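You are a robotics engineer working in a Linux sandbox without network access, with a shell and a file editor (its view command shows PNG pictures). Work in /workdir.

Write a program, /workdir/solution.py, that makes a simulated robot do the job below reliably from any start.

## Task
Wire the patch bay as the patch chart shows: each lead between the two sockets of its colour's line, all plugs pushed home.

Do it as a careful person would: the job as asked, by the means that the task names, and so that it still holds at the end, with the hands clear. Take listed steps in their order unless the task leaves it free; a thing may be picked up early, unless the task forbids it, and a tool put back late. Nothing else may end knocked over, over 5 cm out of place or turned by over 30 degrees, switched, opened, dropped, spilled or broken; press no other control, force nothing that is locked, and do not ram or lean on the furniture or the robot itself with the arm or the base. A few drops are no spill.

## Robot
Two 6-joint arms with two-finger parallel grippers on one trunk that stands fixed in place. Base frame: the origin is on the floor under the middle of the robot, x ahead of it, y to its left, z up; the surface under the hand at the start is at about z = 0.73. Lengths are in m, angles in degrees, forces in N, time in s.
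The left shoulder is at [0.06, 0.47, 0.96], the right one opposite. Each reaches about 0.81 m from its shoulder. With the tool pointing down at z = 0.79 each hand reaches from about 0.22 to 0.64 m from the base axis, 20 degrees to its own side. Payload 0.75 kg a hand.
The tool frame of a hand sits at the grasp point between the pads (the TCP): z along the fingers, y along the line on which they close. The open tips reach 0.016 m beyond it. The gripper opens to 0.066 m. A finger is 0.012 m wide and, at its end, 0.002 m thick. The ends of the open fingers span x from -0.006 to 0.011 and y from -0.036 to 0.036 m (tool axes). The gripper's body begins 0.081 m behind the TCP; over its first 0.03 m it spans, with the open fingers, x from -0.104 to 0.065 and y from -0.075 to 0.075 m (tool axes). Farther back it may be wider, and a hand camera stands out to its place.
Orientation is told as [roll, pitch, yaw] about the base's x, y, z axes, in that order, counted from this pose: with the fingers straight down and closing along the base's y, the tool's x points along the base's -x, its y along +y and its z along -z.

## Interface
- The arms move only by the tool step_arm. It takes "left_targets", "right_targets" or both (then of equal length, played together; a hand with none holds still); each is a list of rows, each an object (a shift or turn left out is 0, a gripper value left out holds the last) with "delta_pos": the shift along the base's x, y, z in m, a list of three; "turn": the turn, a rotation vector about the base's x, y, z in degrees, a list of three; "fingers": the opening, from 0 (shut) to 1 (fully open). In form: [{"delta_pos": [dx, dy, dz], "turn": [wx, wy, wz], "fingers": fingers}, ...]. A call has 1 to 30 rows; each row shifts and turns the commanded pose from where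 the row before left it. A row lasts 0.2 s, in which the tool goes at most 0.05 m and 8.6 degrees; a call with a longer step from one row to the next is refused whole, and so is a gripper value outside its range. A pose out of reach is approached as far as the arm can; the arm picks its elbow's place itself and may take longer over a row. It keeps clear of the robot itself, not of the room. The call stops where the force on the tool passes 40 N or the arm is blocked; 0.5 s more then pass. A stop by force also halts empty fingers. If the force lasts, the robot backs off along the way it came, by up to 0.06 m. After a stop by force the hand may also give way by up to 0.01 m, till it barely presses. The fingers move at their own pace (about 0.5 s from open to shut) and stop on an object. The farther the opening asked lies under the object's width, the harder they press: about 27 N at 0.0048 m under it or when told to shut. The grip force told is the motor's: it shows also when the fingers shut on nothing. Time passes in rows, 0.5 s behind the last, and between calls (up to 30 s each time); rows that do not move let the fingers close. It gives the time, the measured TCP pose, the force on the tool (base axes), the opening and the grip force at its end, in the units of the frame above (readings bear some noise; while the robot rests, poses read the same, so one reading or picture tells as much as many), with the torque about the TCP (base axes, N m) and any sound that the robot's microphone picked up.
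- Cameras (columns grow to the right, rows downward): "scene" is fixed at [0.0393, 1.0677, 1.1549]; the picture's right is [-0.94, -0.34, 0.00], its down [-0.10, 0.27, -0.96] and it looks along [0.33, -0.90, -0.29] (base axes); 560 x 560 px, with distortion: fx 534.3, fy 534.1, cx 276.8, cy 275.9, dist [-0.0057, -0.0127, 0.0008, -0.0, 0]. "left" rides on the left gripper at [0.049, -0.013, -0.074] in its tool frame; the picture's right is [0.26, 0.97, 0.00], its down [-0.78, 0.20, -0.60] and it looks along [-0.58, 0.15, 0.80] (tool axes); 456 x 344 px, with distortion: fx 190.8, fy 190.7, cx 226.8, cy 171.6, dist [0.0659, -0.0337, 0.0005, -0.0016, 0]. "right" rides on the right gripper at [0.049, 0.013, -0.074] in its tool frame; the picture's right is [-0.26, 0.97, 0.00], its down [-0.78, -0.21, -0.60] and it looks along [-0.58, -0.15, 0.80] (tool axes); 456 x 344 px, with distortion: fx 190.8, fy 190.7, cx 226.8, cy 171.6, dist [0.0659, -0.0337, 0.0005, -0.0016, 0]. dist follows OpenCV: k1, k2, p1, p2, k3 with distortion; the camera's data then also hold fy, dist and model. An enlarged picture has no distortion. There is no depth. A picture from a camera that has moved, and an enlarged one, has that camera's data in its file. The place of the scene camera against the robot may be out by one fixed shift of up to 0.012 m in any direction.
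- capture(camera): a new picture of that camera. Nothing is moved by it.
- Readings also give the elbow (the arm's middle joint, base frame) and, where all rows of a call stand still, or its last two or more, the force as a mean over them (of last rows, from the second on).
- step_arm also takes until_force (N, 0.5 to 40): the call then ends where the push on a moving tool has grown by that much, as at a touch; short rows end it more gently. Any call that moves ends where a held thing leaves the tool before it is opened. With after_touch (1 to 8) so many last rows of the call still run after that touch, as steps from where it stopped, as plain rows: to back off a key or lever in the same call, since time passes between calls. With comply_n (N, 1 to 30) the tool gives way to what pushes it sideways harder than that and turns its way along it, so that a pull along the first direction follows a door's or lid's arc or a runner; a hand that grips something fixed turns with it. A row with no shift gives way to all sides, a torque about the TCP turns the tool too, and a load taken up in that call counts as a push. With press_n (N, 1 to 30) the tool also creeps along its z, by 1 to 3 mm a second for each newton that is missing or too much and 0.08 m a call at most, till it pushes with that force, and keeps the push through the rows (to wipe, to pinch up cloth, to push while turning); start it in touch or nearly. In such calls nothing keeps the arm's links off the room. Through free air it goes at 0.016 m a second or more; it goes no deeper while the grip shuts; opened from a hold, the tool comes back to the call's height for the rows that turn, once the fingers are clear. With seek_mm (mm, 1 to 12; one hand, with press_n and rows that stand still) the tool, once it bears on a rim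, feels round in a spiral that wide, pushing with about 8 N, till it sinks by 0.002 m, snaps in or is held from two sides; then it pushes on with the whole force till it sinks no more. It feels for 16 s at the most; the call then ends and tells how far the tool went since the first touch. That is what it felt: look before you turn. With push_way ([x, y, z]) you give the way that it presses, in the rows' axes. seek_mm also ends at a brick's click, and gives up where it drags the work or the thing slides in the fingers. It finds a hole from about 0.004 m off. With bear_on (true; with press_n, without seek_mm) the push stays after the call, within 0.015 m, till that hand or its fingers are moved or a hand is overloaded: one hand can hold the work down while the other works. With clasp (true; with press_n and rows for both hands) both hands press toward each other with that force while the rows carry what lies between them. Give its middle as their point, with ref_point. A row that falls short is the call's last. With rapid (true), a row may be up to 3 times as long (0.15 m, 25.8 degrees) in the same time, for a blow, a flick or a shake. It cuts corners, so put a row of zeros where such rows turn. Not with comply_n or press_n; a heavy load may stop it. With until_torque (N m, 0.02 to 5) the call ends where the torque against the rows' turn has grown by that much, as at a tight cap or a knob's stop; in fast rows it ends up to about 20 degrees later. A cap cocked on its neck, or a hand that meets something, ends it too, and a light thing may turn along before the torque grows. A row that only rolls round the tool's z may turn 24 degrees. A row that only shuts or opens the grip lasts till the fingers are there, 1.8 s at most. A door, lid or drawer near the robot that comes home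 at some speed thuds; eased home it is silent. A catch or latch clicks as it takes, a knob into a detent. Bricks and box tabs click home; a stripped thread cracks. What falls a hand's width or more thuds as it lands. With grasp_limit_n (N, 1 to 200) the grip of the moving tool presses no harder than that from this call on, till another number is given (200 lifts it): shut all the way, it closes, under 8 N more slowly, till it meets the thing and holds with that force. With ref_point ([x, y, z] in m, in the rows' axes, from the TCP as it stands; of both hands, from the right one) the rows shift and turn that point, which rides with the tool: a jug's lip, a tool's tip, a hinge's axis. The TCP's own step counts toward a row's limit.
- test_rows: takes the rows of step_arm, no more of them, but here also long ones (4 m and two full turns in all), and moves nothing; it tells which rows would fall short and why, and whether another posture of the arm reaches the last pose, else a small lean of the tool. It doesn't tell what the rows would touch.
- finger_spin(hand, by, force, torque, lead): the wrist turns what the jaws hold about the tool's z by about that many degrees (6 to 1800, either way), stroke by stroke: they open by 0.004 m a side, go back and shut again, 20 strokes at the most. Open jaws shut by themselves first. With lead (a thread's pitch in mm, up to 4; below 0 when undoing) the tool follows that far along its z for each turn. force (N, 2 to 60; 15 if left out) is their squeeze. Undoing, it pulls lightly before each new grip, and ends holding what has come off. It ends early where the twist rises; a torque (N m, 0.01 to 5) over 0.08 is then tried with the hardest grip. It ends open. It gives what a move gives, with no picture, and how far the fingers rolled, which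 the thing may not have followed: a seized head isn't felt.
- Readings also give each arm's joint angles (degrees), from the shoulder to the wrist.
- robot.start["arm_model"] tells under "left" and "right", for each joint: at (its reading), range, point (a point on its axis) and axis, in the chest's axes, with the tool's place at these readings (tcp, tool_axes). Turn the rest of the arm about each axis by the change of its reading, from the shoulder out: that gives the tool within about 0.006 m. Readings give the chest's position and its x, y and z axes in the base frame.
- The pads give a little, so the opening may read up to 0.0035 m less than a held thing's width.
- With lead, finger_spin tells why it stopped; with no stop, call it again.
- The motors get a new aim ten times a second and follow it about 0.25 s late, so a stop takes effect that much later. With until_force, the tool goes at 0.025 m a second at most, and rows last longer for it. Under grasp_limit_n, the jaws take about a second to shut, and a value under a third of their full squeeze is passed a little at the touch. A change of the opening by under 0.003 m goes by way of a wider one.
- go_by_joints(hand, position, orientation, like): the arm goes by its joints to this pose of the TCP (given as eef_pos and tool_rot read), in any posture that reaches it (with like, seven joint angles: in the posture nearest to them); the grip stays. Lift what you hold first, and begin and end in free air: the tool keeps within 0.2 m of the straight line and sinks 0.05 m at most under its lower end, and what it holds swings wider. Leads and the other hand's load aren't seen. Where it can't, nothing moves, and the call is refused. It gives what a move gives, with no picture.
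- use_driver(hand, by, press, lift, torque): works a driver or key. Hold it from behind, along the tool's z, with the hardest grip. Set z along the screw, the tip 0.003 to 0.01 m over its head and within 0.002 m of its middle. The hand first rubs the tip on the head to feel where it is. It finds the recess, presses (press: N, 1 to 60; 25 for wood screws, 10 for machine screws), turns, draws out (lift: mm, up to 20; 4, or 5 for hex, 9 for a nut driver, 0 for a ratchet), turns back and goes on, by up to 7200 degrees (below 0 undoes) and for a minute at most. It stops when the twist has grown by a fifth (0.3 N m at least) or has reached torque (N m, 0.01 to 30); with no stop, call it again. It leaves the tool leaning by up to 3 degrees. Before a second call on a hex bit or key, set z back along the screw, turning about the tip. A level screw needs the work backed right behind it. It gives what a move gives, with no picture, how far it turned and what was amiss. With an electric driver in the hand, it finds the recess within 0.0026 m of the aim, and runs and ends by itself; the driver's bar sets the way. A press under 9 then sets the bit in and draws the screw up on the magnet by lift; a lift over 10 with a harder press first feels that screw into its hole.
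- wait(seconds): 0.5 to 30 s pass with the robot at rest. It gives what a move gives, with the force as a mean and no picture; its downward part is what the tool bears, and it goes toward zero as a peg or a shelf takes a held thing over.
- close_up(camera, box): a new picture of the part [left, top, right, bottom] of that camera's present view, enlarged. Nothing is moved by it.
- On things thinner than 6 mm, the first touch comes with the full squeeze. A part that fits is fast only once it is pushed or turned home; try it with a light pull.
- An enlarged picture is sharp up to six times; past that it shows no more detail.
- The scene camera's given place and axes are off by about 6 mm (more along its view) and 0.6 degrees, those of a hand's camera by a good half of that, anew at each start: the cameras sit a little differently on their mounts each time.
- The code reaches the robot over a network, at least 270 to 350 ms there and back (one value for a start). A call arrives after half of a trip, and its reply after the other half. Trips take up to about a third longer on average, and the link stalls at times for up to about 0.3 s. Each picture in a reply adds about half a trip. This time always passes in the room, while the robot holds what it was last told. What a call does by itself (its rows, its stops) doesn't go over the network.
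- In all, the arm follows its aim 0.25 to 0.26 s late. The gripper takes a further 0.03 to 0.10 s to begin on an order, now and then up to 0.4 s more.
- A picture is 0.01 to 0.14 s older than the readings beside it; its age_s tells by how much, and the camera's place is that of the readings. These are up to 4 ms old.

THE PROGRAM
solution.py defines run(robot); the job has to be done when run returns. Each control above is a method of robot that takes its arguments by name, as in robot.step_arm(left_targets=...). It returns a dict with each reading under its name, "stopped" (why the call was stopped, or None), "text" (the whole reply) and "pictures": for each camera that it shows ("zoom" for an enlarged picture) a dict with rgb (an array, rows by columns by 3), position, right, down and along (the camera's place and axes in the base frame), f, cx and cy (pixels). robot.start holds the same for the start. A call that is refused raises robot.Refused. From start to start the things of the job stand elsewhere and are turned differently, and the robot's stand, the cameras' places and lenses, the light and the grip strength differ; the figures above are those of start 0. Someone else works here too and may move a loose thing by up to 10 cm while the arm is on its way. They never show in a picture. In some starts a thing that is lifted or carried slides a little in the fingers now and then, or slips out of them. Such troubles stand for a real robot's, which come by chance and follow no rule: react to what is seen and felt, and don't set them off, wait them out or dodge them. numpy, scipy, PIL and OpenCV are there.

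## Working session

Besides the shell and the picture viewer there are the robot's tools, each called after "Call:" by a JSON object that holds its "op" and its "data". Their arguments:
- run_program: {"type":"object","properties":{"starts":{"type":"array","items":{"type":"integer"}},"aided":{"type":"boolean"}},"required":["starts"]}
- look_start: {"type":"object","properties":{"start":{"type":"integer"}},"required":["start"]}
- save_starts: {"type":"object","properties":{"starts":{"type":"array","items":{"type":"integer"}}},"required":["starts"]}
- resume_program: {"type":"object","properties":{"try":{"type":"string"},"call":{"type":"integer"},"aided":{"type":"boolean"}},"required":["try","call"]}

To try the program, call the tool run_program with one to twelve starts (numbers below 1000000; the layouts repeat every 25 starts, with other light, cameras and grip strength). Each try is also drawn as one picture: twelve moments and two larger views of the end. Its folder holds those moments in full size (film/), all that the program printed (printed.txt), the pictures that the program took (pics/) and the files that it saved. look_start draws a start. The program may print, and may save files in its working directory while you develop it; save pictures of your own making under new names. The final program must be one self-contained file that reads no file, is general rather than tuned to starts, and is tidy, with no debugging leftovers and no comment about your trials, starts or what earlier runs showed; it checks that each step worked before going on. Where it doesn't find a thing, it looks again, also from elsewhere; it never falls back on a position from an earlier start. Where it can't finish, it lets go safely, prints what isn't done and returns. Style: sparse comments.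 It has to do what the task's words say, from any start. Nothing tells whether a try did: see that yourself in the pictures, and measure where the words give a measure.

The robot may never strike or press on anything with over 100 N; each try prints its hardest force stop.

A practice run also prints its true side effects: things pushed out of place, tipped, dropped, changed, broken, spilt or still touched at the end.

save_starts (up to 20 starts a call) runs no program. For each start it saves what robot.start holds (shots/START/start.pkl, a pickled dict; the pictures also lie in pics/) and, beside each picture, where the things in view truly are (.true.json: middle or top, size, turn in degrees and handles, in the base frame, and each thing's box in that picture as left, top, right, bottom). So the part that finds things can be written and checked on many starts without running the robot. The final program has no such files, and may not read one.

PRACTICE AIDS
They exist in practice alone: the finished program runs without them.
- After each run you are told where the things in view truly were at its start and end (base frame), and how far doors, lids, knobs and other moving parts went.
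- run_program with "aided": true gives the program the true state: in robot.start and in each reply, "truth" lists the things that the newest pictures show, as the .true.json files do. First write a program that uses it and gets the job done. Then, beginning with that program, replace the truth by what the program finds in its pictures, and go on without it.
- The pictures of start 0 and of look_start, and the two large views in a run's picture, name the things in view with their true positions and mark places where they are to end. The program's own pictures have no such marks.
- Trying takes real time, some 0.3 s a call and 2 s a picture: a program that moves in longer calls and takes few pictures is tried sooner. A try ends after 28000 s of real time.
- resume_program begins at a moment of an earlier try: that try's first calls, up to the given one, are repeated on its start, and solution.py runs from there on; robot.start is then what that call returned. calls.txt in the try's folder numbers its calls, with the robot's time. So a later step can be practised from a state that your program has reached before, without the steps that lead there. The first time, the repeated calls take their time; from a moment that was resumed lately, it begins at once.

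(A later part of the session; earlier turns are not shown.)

View /workdir/v/a.png

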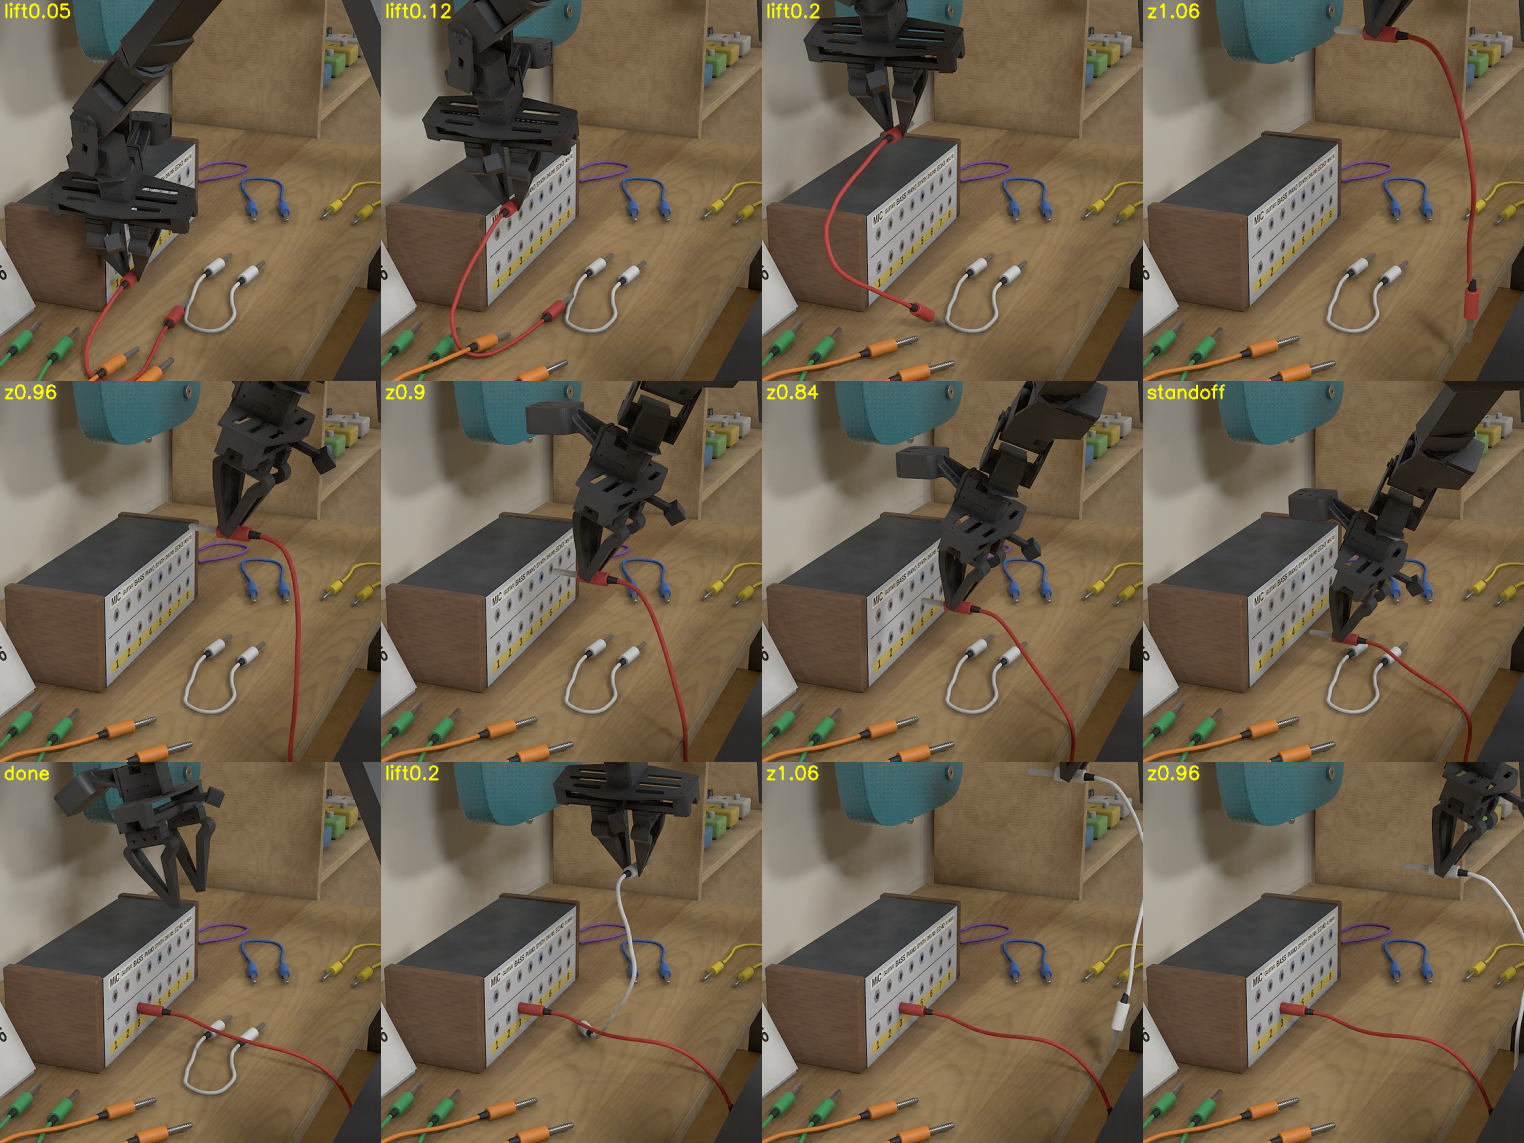

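```bash
cd /workdir && ls && wc -l src/*.py && cat mk.sh && cat src/a_arm.py
```

```text
__pycache__
an1.py
an2.py
an3.py
an4.py
an5.py
an6.py
an7.py
dyn.pkl
fr.pkl
lib.py
mk.sh
mont.py
pics
plot.py
pnp.pkl
runs
shots
solution.py
src
start0
t1.py
t10.py
t11.py
t12.py
t13.py
t14.py
t15.py
t16.py
t17.py
t18.py
t19.py
t2.py
t20.py
t21.py
t22.py
t23.py
t24.py
t25.py
t26.py
t27.py
t28.py
t29.py
t3.py
t30.py
t31.py
t32.py
t33.py
t34.py
t4.py
t5.py
t6.py
t7.py
t8.py
t9.py
v
  341 src/a_arm.py
   56 src/b_grid.py
  153 src/c_bay.py
  205 src/d_plugs.py
   32 src/dev_rec.py
   79 src/e_room.py
   40 src/f_chart.py
   94 src/g_job.py
   93 src/x_exp1.py
  107 src/x_exp2.py
   94 src/x_exp3.py
   31 src/x_survey.py
 1325 total
#!/bin/bash
cd /workdir; cat src/[a-w]_*.py src/dev_rec.py src/$1.py > solution.py; python3 -m py_compile solution.py && echo built
"""Wires a patch bay as its chart shows: lower row first, then the upper row."""
import functools
import itertools

import cv2
import numpy as np
from scipy.optimize import least_squares
from scipy.spatial.transform import Rotation

X, Y, Z = np.eye(3)
DEG = np.pi / 180
TABLE = 0.73
OPEN = 0.066
DOWN = np.diag([-1.0, 1.0, -1.0])


class Trouble(Exception):
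    """A step did not work."""


def unit(v):
    return v / np.linalg.norm(v, axis=-1, keepdims=True)


def rot(v):
    return cv2.Rodrigues(np.asarray(v, float))[0]


def rotvec(R):
    return Rotation.from_matrix(R).as_rotvec()


def pose(R, p):
    T = np.eye(4)
    T[:3, :3], T[:3, 3] = R, p
    return T


def inv(T):
    return pose(T[:3, :3].T, -T[:3, :3].T @ T[:3, 3])


def apply(T, p):
    return np.asarray(p) @ T[:3, :3].T + T[:3, 3]


def shifted(T, d):
    return pose(T[:3, :3], T[:3, 3] + d)


def aimed(yaw=0.0, pitch=0.0, roll=0.0):
    """Tool facing yaw, its fingers swung forward by pitch and to the left by roll (degrees)."""
    return rot(Z * yaw * DEG) @ rot(X * roll * DEG) @ rot(-Y * pitch * DEG) @ DOWN


def heading(v):
    return np.arctan2(v[1], v[0]) / DEG


# ---------------------------------------------------------------- arms

class Arm:
    """Kinematics of one arm, the errors of its readings, and its motion."""

    JOINTS = [0, 1, 3, 4, 5, 6]
    PLAY = np.array([0.27, 0.58, 0.40, 0.05, 0.05, 0.03]) * DEG
    STIFFNESS = np.array([50.0, 150, 190, 60, 100, 50])
    # Spread of the errors: joint zeros, bending under weight, turn and shift of the camera.
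    SPREAD = np.r_[np.array([1, 0.7, 0.7, 2.5, 1.5, 2.5]) * DEG, np.array([1, 1.5, 4, 4]) * DEG,
                   [0.35 * DEG] * 3, [0.003] * 3]

    def __init__(self, rig, side):
        self.rig, self.side = rig, side
        self.sign = 1 if side == "left" else -1
        model = rig.state["arm_model"][side]
        chest = np.array(rig.state["chest position"])
        self.axes = unit(np.array(model["axis"])[self.JOINTS])
        self.points = np.array(model["point"])[self.JOINTS] + chest
        self.at = np.array(model["at"])[self.JOINTS] * DEG
        self.limits = np.array(model["range"])[self.JOINTS] * DEG
        self.home = pose(rot(rotvec(np.array(model["tool_axes"]).T)), model["tcp"] + chest)
        self.wrist = apply(inv(self.home), self.points[4])
        self.shoulder = self.points[1]
        picture = rig.state["pictures"][side]
        self.lens = {k: v for k, v in picture.items() if k != "rgb"}
        self.size = picture["rgb"].shape[1::-1]
        self.mount = inv(self.home) @ camera_pose(picture)
        self.errors = np.zeros(len(self.SPREAD))
        self.white = np.full(3, 160.0)
        self.q, self.aim, self.doubt = self.at.copy(), self.at.copy(), 1.0

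    def read(self, name):
        return np.array(self.rig.state[f"{self.side}_{name}"])

    def chain(self, q):
        """Joint axes, points on them and the tool's pose."""
        R, t = np.eye(3), np.zeros(3)
        axes, points = np.empty((6, 3)), np.empty((6, 3))
        for j, (a, p) in enumerate(zip(self.axes, self.points)):
            axes[j], points[j] = R @ a, R @ p + t
            R = R @ rot(a * (q[j] - self.at[j]))
            t = points[j] - R @ p
        return axes, points, pose(R, t) @ self.home

    def fk(self, q):
        return self.chain(q)[2]

    def levers(self, q):
        axes, points, T = self.chain(q)
        r = apply(T, [0, 0, -0.12]) - points
        return r[:, 0] * axes[:, 1] - r[:, 1] * axes[:, 0]

    def bend(self, levers, errors):
        return errors[:6] + np.r_[0, errors[6:10], 0] * levers

    def true(self, q):
        return self.fk(q + self.bend(self.levers(q), self.errors))

    @property
    def tool(self):
        return self.true(self.q)

    def eye(self, errors=None):
        """The camera's pose in the tool frame."""
        e = self.errors if errors is None else errors
        return pose(self.mount[:3, :3] @ rot(e[10:13]), self.mount[:3, 3] + e[13:16])

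    def ik(self, T):
        """Joint angles with the elbow up and the wrist bent down, or None."""
        w = apply(T, self.wrist) - self.shoulder
        upper, fore = self.points[2] - self.shoulder, self.points[4] - self.points[2]
        a, b, c = (np.linalg.norm(v) for v in (upper, fore, w))
        if not abs(a - b) + 0.02 < c < a + b - 1e-4:
            return None
        out = np.cross(self.axes[1], Z)
        rise = np.arctan2(w[2], np.hypot(*w[:2]))
        d1 = np.arctan2(upper[2], upper @ out) - rise - np.arccos((a * a + c * c - b * b) / (2 * a * c))
        d2 = np.arctan2(fore[2], fore @ out) - rise + np.arccos((b * b + c * c - a * a) / (2 * b * c)) - d1
        q = self.at + [(heading(w) - heading(out)) * DEG * self.axes[0][2], d1, d2, 0, 0, 0]
        q[3:5] = 0
        axes, _, straight = self.chain(q)
        ahead, side = straight[:3, 2], axes[4]
        z = T[:3, 2]
        q[4] = np.arccos(np.clip(ahead @ z, -1, 1))
        hinge = np.cross(ahead, z)
        q[3] = np.arctan2(np.cross(side, hinge) @ axes[3], side @ hinge)
        axes, _, near = self.chain(q)
        q[5] += np.arctan2(np.cross(near[:3, 0], T[:3, 0]) @ axes[5], near[:3, 0] @ T[:3, 0])
        return self.refine((q + np.pi) % (2 * np.pi) - np.pi, T, 1)

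    def refine(self, q, T, steps=3):
        for _ in range(steps):
            axes, points, now = self.chain(q)
            J = np.c_[np.cross(axes, now[:3, 3] - points), 0.2 * axes].T
            miss = np.r_[T[:3, 3] - now[:3, 3], 0.2 * rotvec(T[:3, :3] @ now[:3, :3].T)]
            q = q + np.linalg.solve(J.T @ J + 1e-7 * np.eye(6), J.T @ miss)
        return q

    def solve(self, T):
        """Joint readings at which the tool truly has this pose, or None."""
        q = self.ik(T)
        if q is None:
            return None
        return q - self.bend(self.levers(q - self.errors[:6]), self.errors)

    def margin(self, T):
        """Degrees left to the nearest joint stop or singular posture."""
        q = self.solve(T)
        if q is None:
            return -90.0
        room = np.minimum(q - self.limits[:, 0], self.limits[:, 1] - q) / DEG
        return min(room.min() - 3, (q[2] / DEG - 30) / 2, q[4] / DEG - 10, 100 - abs(q[3]) / DEG)

    def update(self):
        R = Rotation.from_euler("xyz", self.read("tool_rot"), degrees=True).as_matrix() @ DOWN
        q = self.read("joint angles")[self.JOINTS] * DEG
        self.q = self.refine(q, pose(R, self.read("eef_pos")), 2)

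    def plan(self, targets, step, turn):
        """Joint readings, row by row, along straight lines through the targets."""
        path = [self.q]
        for T in targets:
            q0, q1 = path[-1], self.solve(T)
            if q1 is None:
                raise Trouble(f"the {self.side} hand cannot reach {T[:3, 3].round(3)}")
            A, B = self.fk(q0), self.fk(q1)
            angle = max(np.linalg.norm(rotvec(B[:3, :3] @ A[:3, :3].T)), 0.7 * np.abs(q1 - q0).max()) / DEG
            n = int(max(np.linalg.norm(B[:3, 3] - A[:3, 3]) / step, angle / turn)) + 1
            for t in np.arange(1, n + 1) / n:
                q = q0 + t * (q1 - q0)
                if angle < 60:
                    R = rot(t * rotvec(B[:3, :3] @ A[:3, :3].T)) @ A[:3, :3]
                else:
                    R = self.fk(q)[:3, :3]
                line = self.ik(pose(R, A[:3, 3] + t * (B[:3, 3] - A[:3, 3])))
                good = line is not None and line[2] > 24 * DEG and np.abs(line - q).max() < 60 * DEG
                path.append(line if good else q)
        return path

    def aims(self, path):
        """Commands that lead the joints along a path, taking up their friction play as they reverse."""
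        play, aims = np.clip(self.aim - path[0], -self.PLAY, self.PLAY), []
        for q0, q1 in zip(path, path[1:]):
            play = np.clip(play + 8 * (q1 - q0), -self.PLAY, self.PLAY)
            aims.append(q1 + play)
        return aims

    def steer(self, aims, fingers=None, **options):
        rows, poses = [], [self.fk(q) for q in [self.aim, *aims]]
        for A, B in zip(poses, poses[1:]):
            shift, turn = B[:3, 3] - A[:3, 3], rotvec(B[:3, :3] @ A[:3, :3].T) / DEG
            n = int(max(np.linalg.norm(shift) / 0.049, np.linalg.norm(turn) / 8.5)) + 1
            rows += [{"delta_pos": (shift / n).tolist(), "turn": (turn / n).tolist()} for _ in range(n)]
        if fingers is not None:
            rows[0]["fingers"] = min(fingers / OPEN, 1.0)
        self.aim = aims[-1]
        return self.send(rows, **options)

    def send(self, rows, **options):
        for k in range(0, len(rows), 30):
            reply = self.rig.call("step_arm", **{self.side + "_targets": rows[k:k + 30]}, **options)
            if reply["stopped"]:
                self.aim, self.doubt = self.q.copy(), 1.0
                break
        return reply

    def move(self, *targets, step=0.035, turn=7.5, **options):
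        """A move through free air, from which the arm learns how its joints trail their commands."""
        path = self.plan(targets, step, turn)
        aims = self.aims(path)
        reply = self.steer(aims, **options)
        if not reply["stopped"]:
            lag, span = self.aim - self.q, np.abs(path[-1] - path[0]).max()
            play = aims[-1] - path[-1] if span > 5 * DEG else np.clip(lag, -self.PLAY, self.PLAY)
            # The wrist strays anew with every move, so only a part of its miss is worth correcting.
            self.doubt += 0.02 + (span / (15 * DEG)) ** 2
            self.aim = self.q + play + (lag - play) * np.r_[0, 0, 0, 1, 1, 1] / (1 + self.doubt)
            self.doubt /= 1 + self.doubt
        return reply

    def give(self, point, force):
        """How far the joints yield when this point of the tool exerts a force."""
        axes, points, T = self.chain(self.q)
        return np.cross(axes, apply(T, point) - points) @ force / self.STIFFNESS

    def grip(self, width):
        return self.send([{"fingers": min(width / OPEN, 1.0)}])


# ---------------------------------------------------------------- pictures

def camera_pose(picture):
    R = np.array([picture["right"], picture["down"], picture["along"]]).T
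    return pose(rot(rotvec(R)), picture["position"])


class View:
    """A picture of a hand camera, with the arm's posture when it was taken."""

    def __init__(self, arm, picture):
        self.arm, self.rgb, self.lens = arm, picture["rgb"], picture
        # The arm may have settled a little since its last reading.
        read = arm.fk(arm.q)
        self.q = arm.q = arm.refine(arm.q, shifted(read, picture["position"] - (read @ arm.mount)[:3, 3]), 1)
        self.opening = float(arm.read("opening"))
        self.levers = arm.levers(self.q)
        self.swing = inv(arm.fk(self.q) @ arm.mount) @ camera_pose(picture)
        self.place()

    def place(self):
        self.pose = self.arm.true(self.q) @ self.arm.eye() @ self.swing
        self.in_tool = self.arm.eye() @ pose(self.swing[:3, :3], 0)
        self.tool = self.pose @ inv(self.in_tool)

    def shades(self):
        return shades(self)

    def soft(self):
        return cv2.GaussianBlur(np.sqrt(self.rgb.astype(np.float32) + 5), (0, 0), 0.8)

    def project(self, points, camera=None):
        return pixels(self.lens, apply(inv(self.pose if camera is None else camera), points))

    def rays(self, px):
        """Directions in the camera's frame."""
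        lens = self.lens
        K = np.array([[lens["f"], 0, lens["cx"]], [0, lens.get("fy", lens["f"]), lens["cy"]], [0, 0, 1]])
        xy = cv2.undistortPoints(np.reshape(px, (-1, 1, 2)).astype(float), K, lens.get("dist"))[:, 0]
        return unit(np.c_[xy, np.ones(len(xy))])

    def inside(self, px, margin=0):
        h, w = self.rgb.shape[:2]
        return ((px >= margin) & (px <= [w - 1 - margin, h - 1 - margin])).all(-1)


def pixels(lens, c):
    z = np.maximum(c[..., 2], 1e-3)
    x, y = c[..., 0] / z, c[..., 1] / z
    if lens.get("dist") is not None:
        k1, k2, p1, p2, k3 = lens["dist"]
        r2 = np.minimum(x * x + y * y, 3.0)
        g = 1 + r2 * (k1 + r2 * (k2 + r2 * k3))
        x, y = x * g + 2 * p1 * x * y + p2 * (r2 + 2 * x * x), y * g + p1 * (r2 + 2 * y * y) + 2 * p2 * x * y
    return np.stack([lens["f"] * x + lens["cx"], lens.get("fy", lens["f"]) * y + lens["cy"]], -1)


def sample(image, px):
    px = np.asarray(px, np.float32)
    grid = px.reshape(-1, px.shape[-2], 2)
    out = cv2.remap(image, grid[..., 0], grid[..., 1], cv2.INTER_LINEAR, borderMode=cv2.BORDER_REPLICATE)
    return out.reshape(px.shape[:-1] + image.shape[2:])


class Rig:
    """The robot and its latest readings."""

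    def __init__(self, robot):
        self.robot, self.state = robot, dict(robot.start)
        self.arms = [Arm(self, "left"), Arm(self, "right")]

    def call(self, name, **arguments):
        reply = getattr(self.robot, name)(**arguments)
        if "left_eef_pos" in reply:
            self.state.update(reply)
            for arm in self.arms:
                arm.update()
        return reply

    def look(self, arm, points=None, border=8):
        """The whole view, or a close-up round these points."""
        if points is None:
            return View(arm, self.call("capture", camera=arm.side)["pictures"][arm.side])
        px = pixels(arm.lens, apply(inv(arm.tool @ arm.eye()), points))
        size = np.array(arm.size)
        low, high = np.clip(px.min(0) - border, 0, size), np.clip(px.max(0) + border, 0, size)
        span = size * np.clip(((high - low) / size).max(), 1 / 6, 1)
        corner = np.clip((low + high - span) / 2, 0, size - span)
        box = [int(round(v)) for v in (*corner, *(corner + span))]
        return View(arm, self.call("close_up", camera=arm.side, box=box)["pictures"]["zoom"])
```

```bash
cd /workdir && cat src/c_bay.py src/d_plugs.py
```

```text
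# ---------------------------------------------------------------- the bay

SOCKETS = np.array([[0, (3.5 - column) * 0.033, (row - 0.5) * 0.040] for row in range(2) for column in range(8)])
PANEL_HEIGHT = TABLE + 0.0555


def nut_pattern(cell):
    y, z = np.abs(np.meshgrid(*[np.arange(-0.0088, 0.00881, cell)] * 2))
    pattern = np.where(np.maximum(z, z / 2 + y * 0.866) < 0.007, 0.62, 1.0)
    pattern[np.hypot(y, z) < 0.0037] = 0.15
    return cv2.GaussianBlur(pattern.astype(np.float32), (0, 0), 0.0005 / cell)


class Bay:
    """The panel's place, fitted together with both arms' errors to all sightings of its sockets.

    Its frame lies amid the sockets, with x into the panel and z up.
    """

    JITTER = np.r_[[0.12 * DEG] * 3, [0.0003] * 3]

    def __init__(self, rig):
        self.rig, self.sightings, self.place = rig, [], None

    @property
    def pose(self):
        return pose(rot(Z * self.place[3]), self.place[:3])

    def socket(self, index):
        return apply(self.pose, SOCKETS[index])

    def recognise(self, view):
        """Takes in a view that shows all sixteen sockets; tells whether it does."""
        for grid in find_grids(view):
            rays = view.rays(grid)
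            flat = rays[:, :2] / rays[:, 2:]
            _, turn, shift = cv2.solvePnP(SOCKETS, flat, np.eye(3), None, flags=cv2.SOLVEPNP_SQPNP)
            seen = pose(rot(turn), shift[:, 0])
            T = view.pose @ seen
            miss = np.abs(view.project(SOCKETS, inv(seen)) - grid).max()
            if miss < 2.5 and T[2, 2] > 0.96 and T[0, 0] > 0.7 and abs(T[2, 3] - PANEL_HEIGHT) < 0.05:
                if self.place is None:
                    self.place = np.r_[T[:3, 3], heading(T[:3, 0]) * DEG]
                blank = apply(T, SOCKETS + [0, 0.0135, 0])
                view.arm.white = np.median(sample(view.rgb, view.project(blank)), 0) + 3.0
                return self.learn(view, T @ inv(self.pose)) is not None
        return False

    def empty_sockets(self, view, panel):
        """Numbers and pixels of the empty sockets in view."""
        cell = 0.0004
        y, z = np.meshgrid(np.arange(-0.145, 0.145, cell), np.arange(-0.045, 0.045, cell))
        px = view.project(apply(panel, np.dstack([0 * y, y, z])))
        pattern = nut_pattern(cell)
        half = len(pattern) // 2
        fit = cv2.matchTemplate(sample(view.rgb.mean(2).astype(np.float32), px), pattern, cv2.TM_CCOEFF_NORMED)
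        whole = cv2.erode(view.inside(px).astype(np.uint8), np.ones_like(pattern, np.uint8))[half:-half, half:-half]
        peaks = (fit == cv2.dilate(fit, np.ones((15, 15)))) & (fit > 0.8) & (whole > 0)
        found = {}
        for v, u in np.argwhere(peaks[1:-1, 1:-1]) + 1:
            tops = [(a - c) / (2 * (a + c - 2 * b) - 1e-9) for a, b, c in (fit[v, u - 1:u + 2], fit[v - 1:v + 2, u])]
            spot = np.r_[0, [y[0, 0], z[0, 0]] + cell * (np.add([u, v], tops) + half)]
            off = np.linalg.norm(SOCKETS - spot, axis=1)
            if off.min() < 0.014 and fit[v, u] > found.get(off.argmin(), [0])[0]:
                found[off.argmin()] = fit[v, u], view.project(apply(panel, spot))
        return np.array(list(found), int), np.array([px for _, px in found.values()])

    def linearise(self, view, index, px):
        """Misses in pixels, and their slopes along the arm's errors and the bay's place."""
        arm, points = view.arm, self.socket(index)
        view.place()
        axes, pivots, _ = arm.chain(view.q + arm.bend(view.levers, arm.errors))
        R, t = view.pose[:3, :3], view.pose[:3, 3]

        def about(axes, pivots):
            return np.cross(axes, points[:, None] - pivots)

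        def along(axes):
            return np.tile(axes, (len(points), 1, 1))

        joints = about(axes, pivots)
        moves = np.concatenate([-joints, -joints[:, 1:5] * view.levers[1:5, None], -about(R.T, t),
                                -along(view.tool[:3, :3].T), along(np.eye(3)), about(Z, self.place[:3])], 1) @ R
        c, rays = (points - t) @ R, view.rays(px)
        flat = c[:, :2] / c[:, 2:]
        slopes = (moves[..., :2] - flat[:, None] * moves[..., 2:]) / c[:, None, 2:]
        f = view.lens["f"]
        return f * (rays[:, :2] / rays[:, 2:] - flat).ravel(), f * slopes.transpose(0, 2, 1).reshape(2 * len(c), -1)

    @staticmethod
    def camera_error(miss, slopes, spread):
        """The turn and shift of the camera that best explain these misses."""
        J = slopes[:, 10:16] * spread
        return spread * np.linalg.solve(J.T @ J + 0.1 * np.eye(6), J.T @ miss)

    def learn(self, view, guess=np.eye(4)):
        """Adds a view to the fit; gives the panel's pose as that view has it, or None."""
        index, px = self.empty_sockets(view, guess @ self.pose)
        while len(index):
            miss, slopes = self.linearise(view, index, px)
            rest = miss - slopes[:, 10:16] @ self.camera_error(miss, slopes, 20 * self.JITTER)
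            rest = np.hypot(rest[::2], rest[1::2])
            if rest.max() < view.lens["f"] * 0.005:
                break
            index, px = np.delete(index, rest.argmax()), np.delete(px, rest.argmax(), 0)
        if not len(index):
            return None
        view.empty = index
        self.sightings.append((view, index, px))
        self.fit()
        error = self.camera_error(*self.linearise(view, index, px), self.JITTER)
        R, t = view.pose[:3, :3], view.pose[:3, 3]
        return view.pose @ inv(pose(R @ rot(error[:3]), t + view.tool[:3, :3] @ error[3:])) @ self.pose

    def find_hole(self, view, index):
        """The panel's pose from a view between the fingers that shows one socket only, or None."""
        angles = np.arange(0, 360, 15) * DEG
        ring = np.c_[0 * angles, np.cos(angles), np.sin(angles)]
        grey = np.log(cv2.GaussianBlur(view.rgb.mean(2).astype(np.float32) + 8, (0, 0), 0.7))

        def contrast(offsets, inner, outer):
            centres = SOCKETS[index] + np.c_[np.zeros(len(offsets)), offsets]
            a, b = (sample(grey, view.project(apply(self.pose, centres[:, None] + r * ring))) for r in (inner, outer))
            return np.sort(np.minimum(b - a, 1.0), axis=1)[:, 6:].mean(1)

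        grid = np.array(list(itertools.product(np.arange(-0.005, 0.0051, 0.0005), repeat=2)))
        start = grid[contrast(grid, 0.0029, 0.0047).argmax()]
        best, score = climb(lambda offsets: contrast(offsets, 0.0033, 0.0039), start, [0.0003] * 2, 3)
        log('hole', best * 1000, round(score, 2))
        return self.pose @ pose(np.eye(3), np.r_[0, best]) if score > 0.4 else None

    def fit(self):
        left, right = self.rig.arms
        n = len(Arm.SPREAD)
        spread = np.r_[Arm.SPREAD, Arm.SPREAD, 1, 1, 0.001, 1]
        for _ in range(6):
            now = np.r_[left.errors, right.errors, self.place]
            prior = np.r_[np.zeros(2 * n), self.place[:2], PANEL_HEIGHT, self.place[3]]
            H, g = np.diag(spread ** -2.0), (prior - now) / spread ** 2
            for view, index, px in self.sightings:
                miss, slopes = self.linearise(view, index, px)
                jitter = slopes[:, 10:16] * self.JITTER
                weighted = np.linalg.solve(jitter @ jitter.T + 0.1 * np.eye(len(miss)), slopes).T
                own = np.r_[np.arange(n) + n * (view.arm is right), 2 * n + np.arange(4)]
                H[np.ix_(own, own)] += weighted @ slopes
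                g[own] += weighted @ miss
            step = np.linalg.solve(H, g)
            left.errors, right.errors, self.place = np.split(now + step, [n, 2 * n])
            if np.abs(step).max() < 3e-4:
                break
        self.cov = np.linalg.inv(H)


# ---------------------------------------------------------------- plugs

# Tints as the logarithms of red and of blue over green, with the panel as white.
TINTS = {"red": (1.1, -0.05), "orange": (0.62, -0.9), "yellow": (0.15, -1.1), "green": (-0.8, -0.55),
         "blue": (-0.55, 0.62), "purple": (0.42, 0.68), "white": (0.0, 0.0)}
WOOD = np.array([0.26, -0.46])
# A plug's radius, and the places of its parts along it from the middle of its coloured body.
RADIUS, SHOULDER, TIP, TAIL = 0.007, 0.015, 0.045, -0.025


def ramp(value, zero, one):
    return np.clip((value - zero) / (one - zero), 0, 1).astype(np.float32)


def shades(view):
    """How surely each pixel has each lead's colour, or is black, grey or wood."""
    rgb = cv2.GaussianBlur(view.rgb.astype(np.float32) + 3, (0, 0), 0.7) / view.arm.white
    tint = np.log(rgb[..., ::2] / rgb[..., 1:2]) - WOOD
    wood = ramp(np.linalg.norm(tint, axis=2), 0.28, 0.14)
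    value = rgb.max(2)
    level = np.median(value[wood > 0.5]) if wood.sum() > 500 else np.percentile(value, 70)
    value /= level
    ways = np.array(list(TINTS.values())) - WOOD
    nearest = np.argmin(np.linalg.norm(tint[:, :, None] - ways, axis=3), axis=2)
    lit = ramp(value, 0.25, 0.4)
    maps = {name: lit * (nearest == k) * ramp(tint @ way / (way @ way), 0.3, 0.7)
            for k, (name, way) in enumerate(zip(TINTS, ways))}
    maps["black"] = 1 - lit
    maps["grey"] = np.maximum(maps["white"], maps["black"])
    maps["white"] *= ramp(value, 0.65, 0.9)
    maps["wood"] = wood * lit
    return maps


def climb(score, start, steps, rounds=4):
    """Pattern search for the best parameters; score takes many sets at once."""
    moves = np.array(list(itertools.product((0, -1, 1), repeat=len(start))))
    best, steps = np.array(start, float), np.array(steps, float)
    for _ in range(rounds):
        for _ in range(8):
            scores = score(best + moves * steps)
            best = best + moves[scores.argmax()] * steps
            if not scores.argmax():
                break
        steps /= 2
    return best, scores.max()


def plug_score(view, colour, centres, axes):
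    """How well plugs with these middles and directions match the picture, from 0 to 1."""
    sight = unit(centres - view.pose[:3, 3])
    side = unit(np.cross(axes, sight))
    lean = (axes * sight).sum(1, keepdims=True)
    slant = np.abs(lean) / np.sqrt(1 - lean ** 2)

    def mean(name, along, across, bulge=0):
        s, t = (g.ravel() for g in np.meshgrid(along, across))
        s = s + bulge * np.sign(s) * slant * np.sqrt(np.maximum(RADIUS ** 2 - t ** 2, 0))
        points = centres[:, None] + s[..., None] * axes[:, None] + t[:, None] * side[:, None]
        return sample(view.shades[name], view.project(points)).mean(1)

    length = np.linspace(-0.012, 0.012, 7)
    body = mean(colour, length, np.linspace(-0.0058, 0.0058, 5))
    beside = mean(colour, length, [-0.0082, 0.0082])
    ends = (mean(colour, [-0.0135, 0.0135], [-0.005, 0.005], 1) - mean(colour, [-0.0165, 0.0165], [-0.005, 0.005], 1))
    reach = np.linspace(0.025, 0.041, 6)
    pin = mean("grey", reach, [-0.0022, 0, 0.0022]) - 0.5 * mean("grey", reach, [-0.0042, 0.0042])
    relief = mean("black", [-0.019, -0.022], [-0.0015, 0.0015]) - mean("black", [0.019, 0.022], [-0.0015, 0.0015]) / 2
    cable = mean(colour, [-0.029, -0.033], [0]) - mean(colour, [0.029, 0.033], [0])
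    return 0.5 * body - 0.3 * beside + 0.15 * ends + 0.2 * pin + 0.1 * relief + 0.05 * cable


class Plug:
    def __init__(self, colour, centre, axis, score):
        self.colour, self.centre, self.axis, self.score = colour, centre, axis, score

    def at(self, along):
        return self.centre + np.multiply.outer(along, self.axis)

    def moved(self, T):
        return Plug(self.colour, apply(T, self.centre), T[:3, :3] @ self.axis, self.score)


def lying(params):
    x, y, yaw = params.T
    return np.c_[x, y, 0 * x + TABLE + RADIUS], np.c_[np.cos(yaw), np.sin(yaw), 0 * x]


def find_plugs(view, colour, low=(0.15, -0.55), high=(0.72, 0.55)):
    """Plugs of this colour that lie on the table within these bounds, the surest first."""
    cell = 0.0015
    grid = np.dstack(np.broadcast_arrays(*np.ix_(*map(np.arange, low, high, (cell, cell))), TABLE + RADIUS))
    px = view.project(grid)
    cover = cv2.GaussianBlur(sample(view.shades[colour], px) * view.inside(px), (0, 0), 0.005 / cell)
    seeds = grid[(cover == cv2.dilate(cover, np.ones((7, 7)))) & (cover > 0.5) & (cover < 0.97)]

    def score(params):
        return plug_score(view, colour, *lying(params))

    plugs = []
    for seed in seeds:
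        turns = np.c_[np.tile(seed[:2], (36, 1)), np.arange(36) * 10 * DEG]
        first = turns[score(turns).argmax()]
        tries = [climb(score, first + [0, 0, flip], [0.002, 0.002, 6 * DEG]) for flip in (0, np.pi)]
        best, value = max(tries, key=lambda t: t[1])
        plugs.append(Plug(colour, *(v[0] for v in lying(best[None])), value))
    return distinct([p for p in plugs if p.score > 0.45], 0.012)


def distinct(plugs, gap):
    kept = []
    for plug in sorted(plugs, key=lambda p: -p.score):
        if all(np.linalg.norm(plug.centre - p.centre) > gap for p in kept):
            kept.append(plug)
    return kept


# Points on a plug's edges, seen from behind: place along it, radius, angle round it, and slope if on a flank.
FAR, NEAR = np.r_[112:145:8, -144:-111:8], np.r_[-60:61:12]
EDGES = np.array(
    [(place, radius, angle * DEG, np.nan) for place, radius, angles in (
        (-0.0242, 0.0029, FAR), (-0.0152, 0.0041, NEAR), (-0.0147, 0.0063, FAR), (0.0148, 0.0068, NEAR),
        (0.0442, 0.003, NEAR)) for angle in angles]
    + [(place, radius + slope * (place - first), side * 90 * DEG, slope) for first, last, radius, slope in (
        (-0.023, -0.017, 0.0031, 0.12), (-0.012, 0.012, 0.0067, 0), (0.026, 0.043, 0.0031, 0))
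       for place in np.linspace(first, last, 8) for side in (1, -1)])


def outlines(centres, axes, eye):
    """Points on the edges of many plugs, and the edges' normals across the line of sight."""
    place, radius, angle, slope = EDGES.T[..., None]
    centres, axes, flank = centres[:, None], axes[:, None], ~np.isnan(slope)
    side = unit(np.cross(axes, centres - eye))
    near = np.cross(axes, side)
    angle = angle - flank * np.sign(angle) * radius / ((eye - centres) * near).sum(2, keepdims=True)
    out = np.cos(angle) * near + np.sin(angle) * side
    points = centres + place * axes + radius * out
    tangents = np.where(flank, axes + np.nan_to_num(slope) * out, np.cos(angle) * side - np.sin(angle) * near)
    return points, unit(np.cross(tangents, points - eye))


def edge_score(view, centres, axes, width=0.0005):
    points, normals = outlines(centres, axes, view.pose[:3, 3])
    a, b = (sample(view.soft, view.project(points + s * width * normals)) for s in (1, -1))
    return np.minimum(np.linalg.norm(a - b, axis=2), 2.0).mean(1)


def edge_offsets(view, points, normals, reach):
    """How far along the normals the picture's edges lie, and how distinct they are."""
    cell = 0.25 * np.linalg.norm(points[0] - view.pose[:3, 3]) / view.lens["f"]
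    t = np.arange(-int(2 * reach / cell) - 4, int(2 * reach / cell) + 5) * cell
    line = sample(view.soft, view.project(points[:, None] + t[:, None] * normals[:, None]))
    step, t = np.linalg.norm(line[:, 8:] - line[:, :-8], axis=2), t[4:-4]
    step = cv2.blur(step, (3, 1))
    peak = (step == cv2.dilate(step, np.ones((1, 7)))) * np.sqrt(step) * np.exp(-0.5 * (t / reach) ** 2)
    best = peak.argmax(1)
    return t[best], ramp(step[np.arange(len(best)), best], 0.15, 0.8) * (np.abs(t[best]) < 1.9 * reach)


def fit_outline(view, plug, spread):
    """The plug nearby whose outline follows the picture; spread is for its shift and turn in the tool's axes."""
    prior, R = plug, np.kron(np.eye(2), view.tool[:3, :3])
    weights = R @ np.diag(np.array(spread) ** -2.0) @ R.T
    for reach in (0.0006, 0.0004, 0.0003):
        points, normals = (v[0] for v in outlines(plug.centre[None], plug.axis[None], view.pose[:3, 3]))
        offsets, trust = edge_offsets(view, points, normals, reach)
        trust *= view.inside(view.project(points), 3)
        J = np.c_[normals, np.cross(points - plug.centre, normals)]
        back = np.r_[prior.centre - plug.centre, np.cross(plug.axis, prior.axis)]
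        step = np.zeros(6)
        for _ in range(5):
            w = trust / (1 + ((offsets - J @ step) / (0.5 * reach)) ** 2) / 0.0004 ** 2
            step = np.linalg.solve(J.T * w @ J + weights, J.T @ (w * offsets) + weights @ back)
        agreed = np.mean(trust * (np.abs(offsets - J @ step) < 0.0003))
        plug = Plug(plug.colour, plug.centre + step[:3], rot(step[3:]) @ plug.axis, agreed)
    return plug


def find_held(view, guess):
    """The plug between the fingers, in the tool frame."""
    R = view.tool[:3, :3]

    def placed(params):
        along, y, lift, tilt = params.T[..., None]
        up = np.cross(Y, guess.axis)
        centres = guess.centre + along * guess.axis + y * Y + lift * up
        return apply(view.tool, centres), (np.cos(tilt) * guess.axis + np.sin(tilt) * up) @ R.T

    def score(params):
        return edge_score(view, *placed(params))

    fits = []
    for slide, tilt in ((2, 4), (8, 12), (14, 36)):
        grid = itertools.product(range(-slide, slide + 1), (-0.8, 0, 0.8), [0], range(-tilt, tilt + 1, 2))
        grid = np.array(list(grid)) * [0.001, 0.001, 0.001, DEG]
        for start in grid[np.argsort(-score(grid))[:2]]:
            best = climb(score, start, [0.0005, 0.0003, 0.001, DEG], 2)[0]
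            plug = Plug(guess.colour, *(v[0] for v in placed(best[None])), 0)
            fits.append(fit_outline(view, plug, [0.002, 0.0007, 0.002, DEG, 5 * DEG, DEG]))
        plug = max(fits, key=lambda p: p.score)
        if plug.score > 0.8:
            break
    return plug.moved(inv(view.tool))
```

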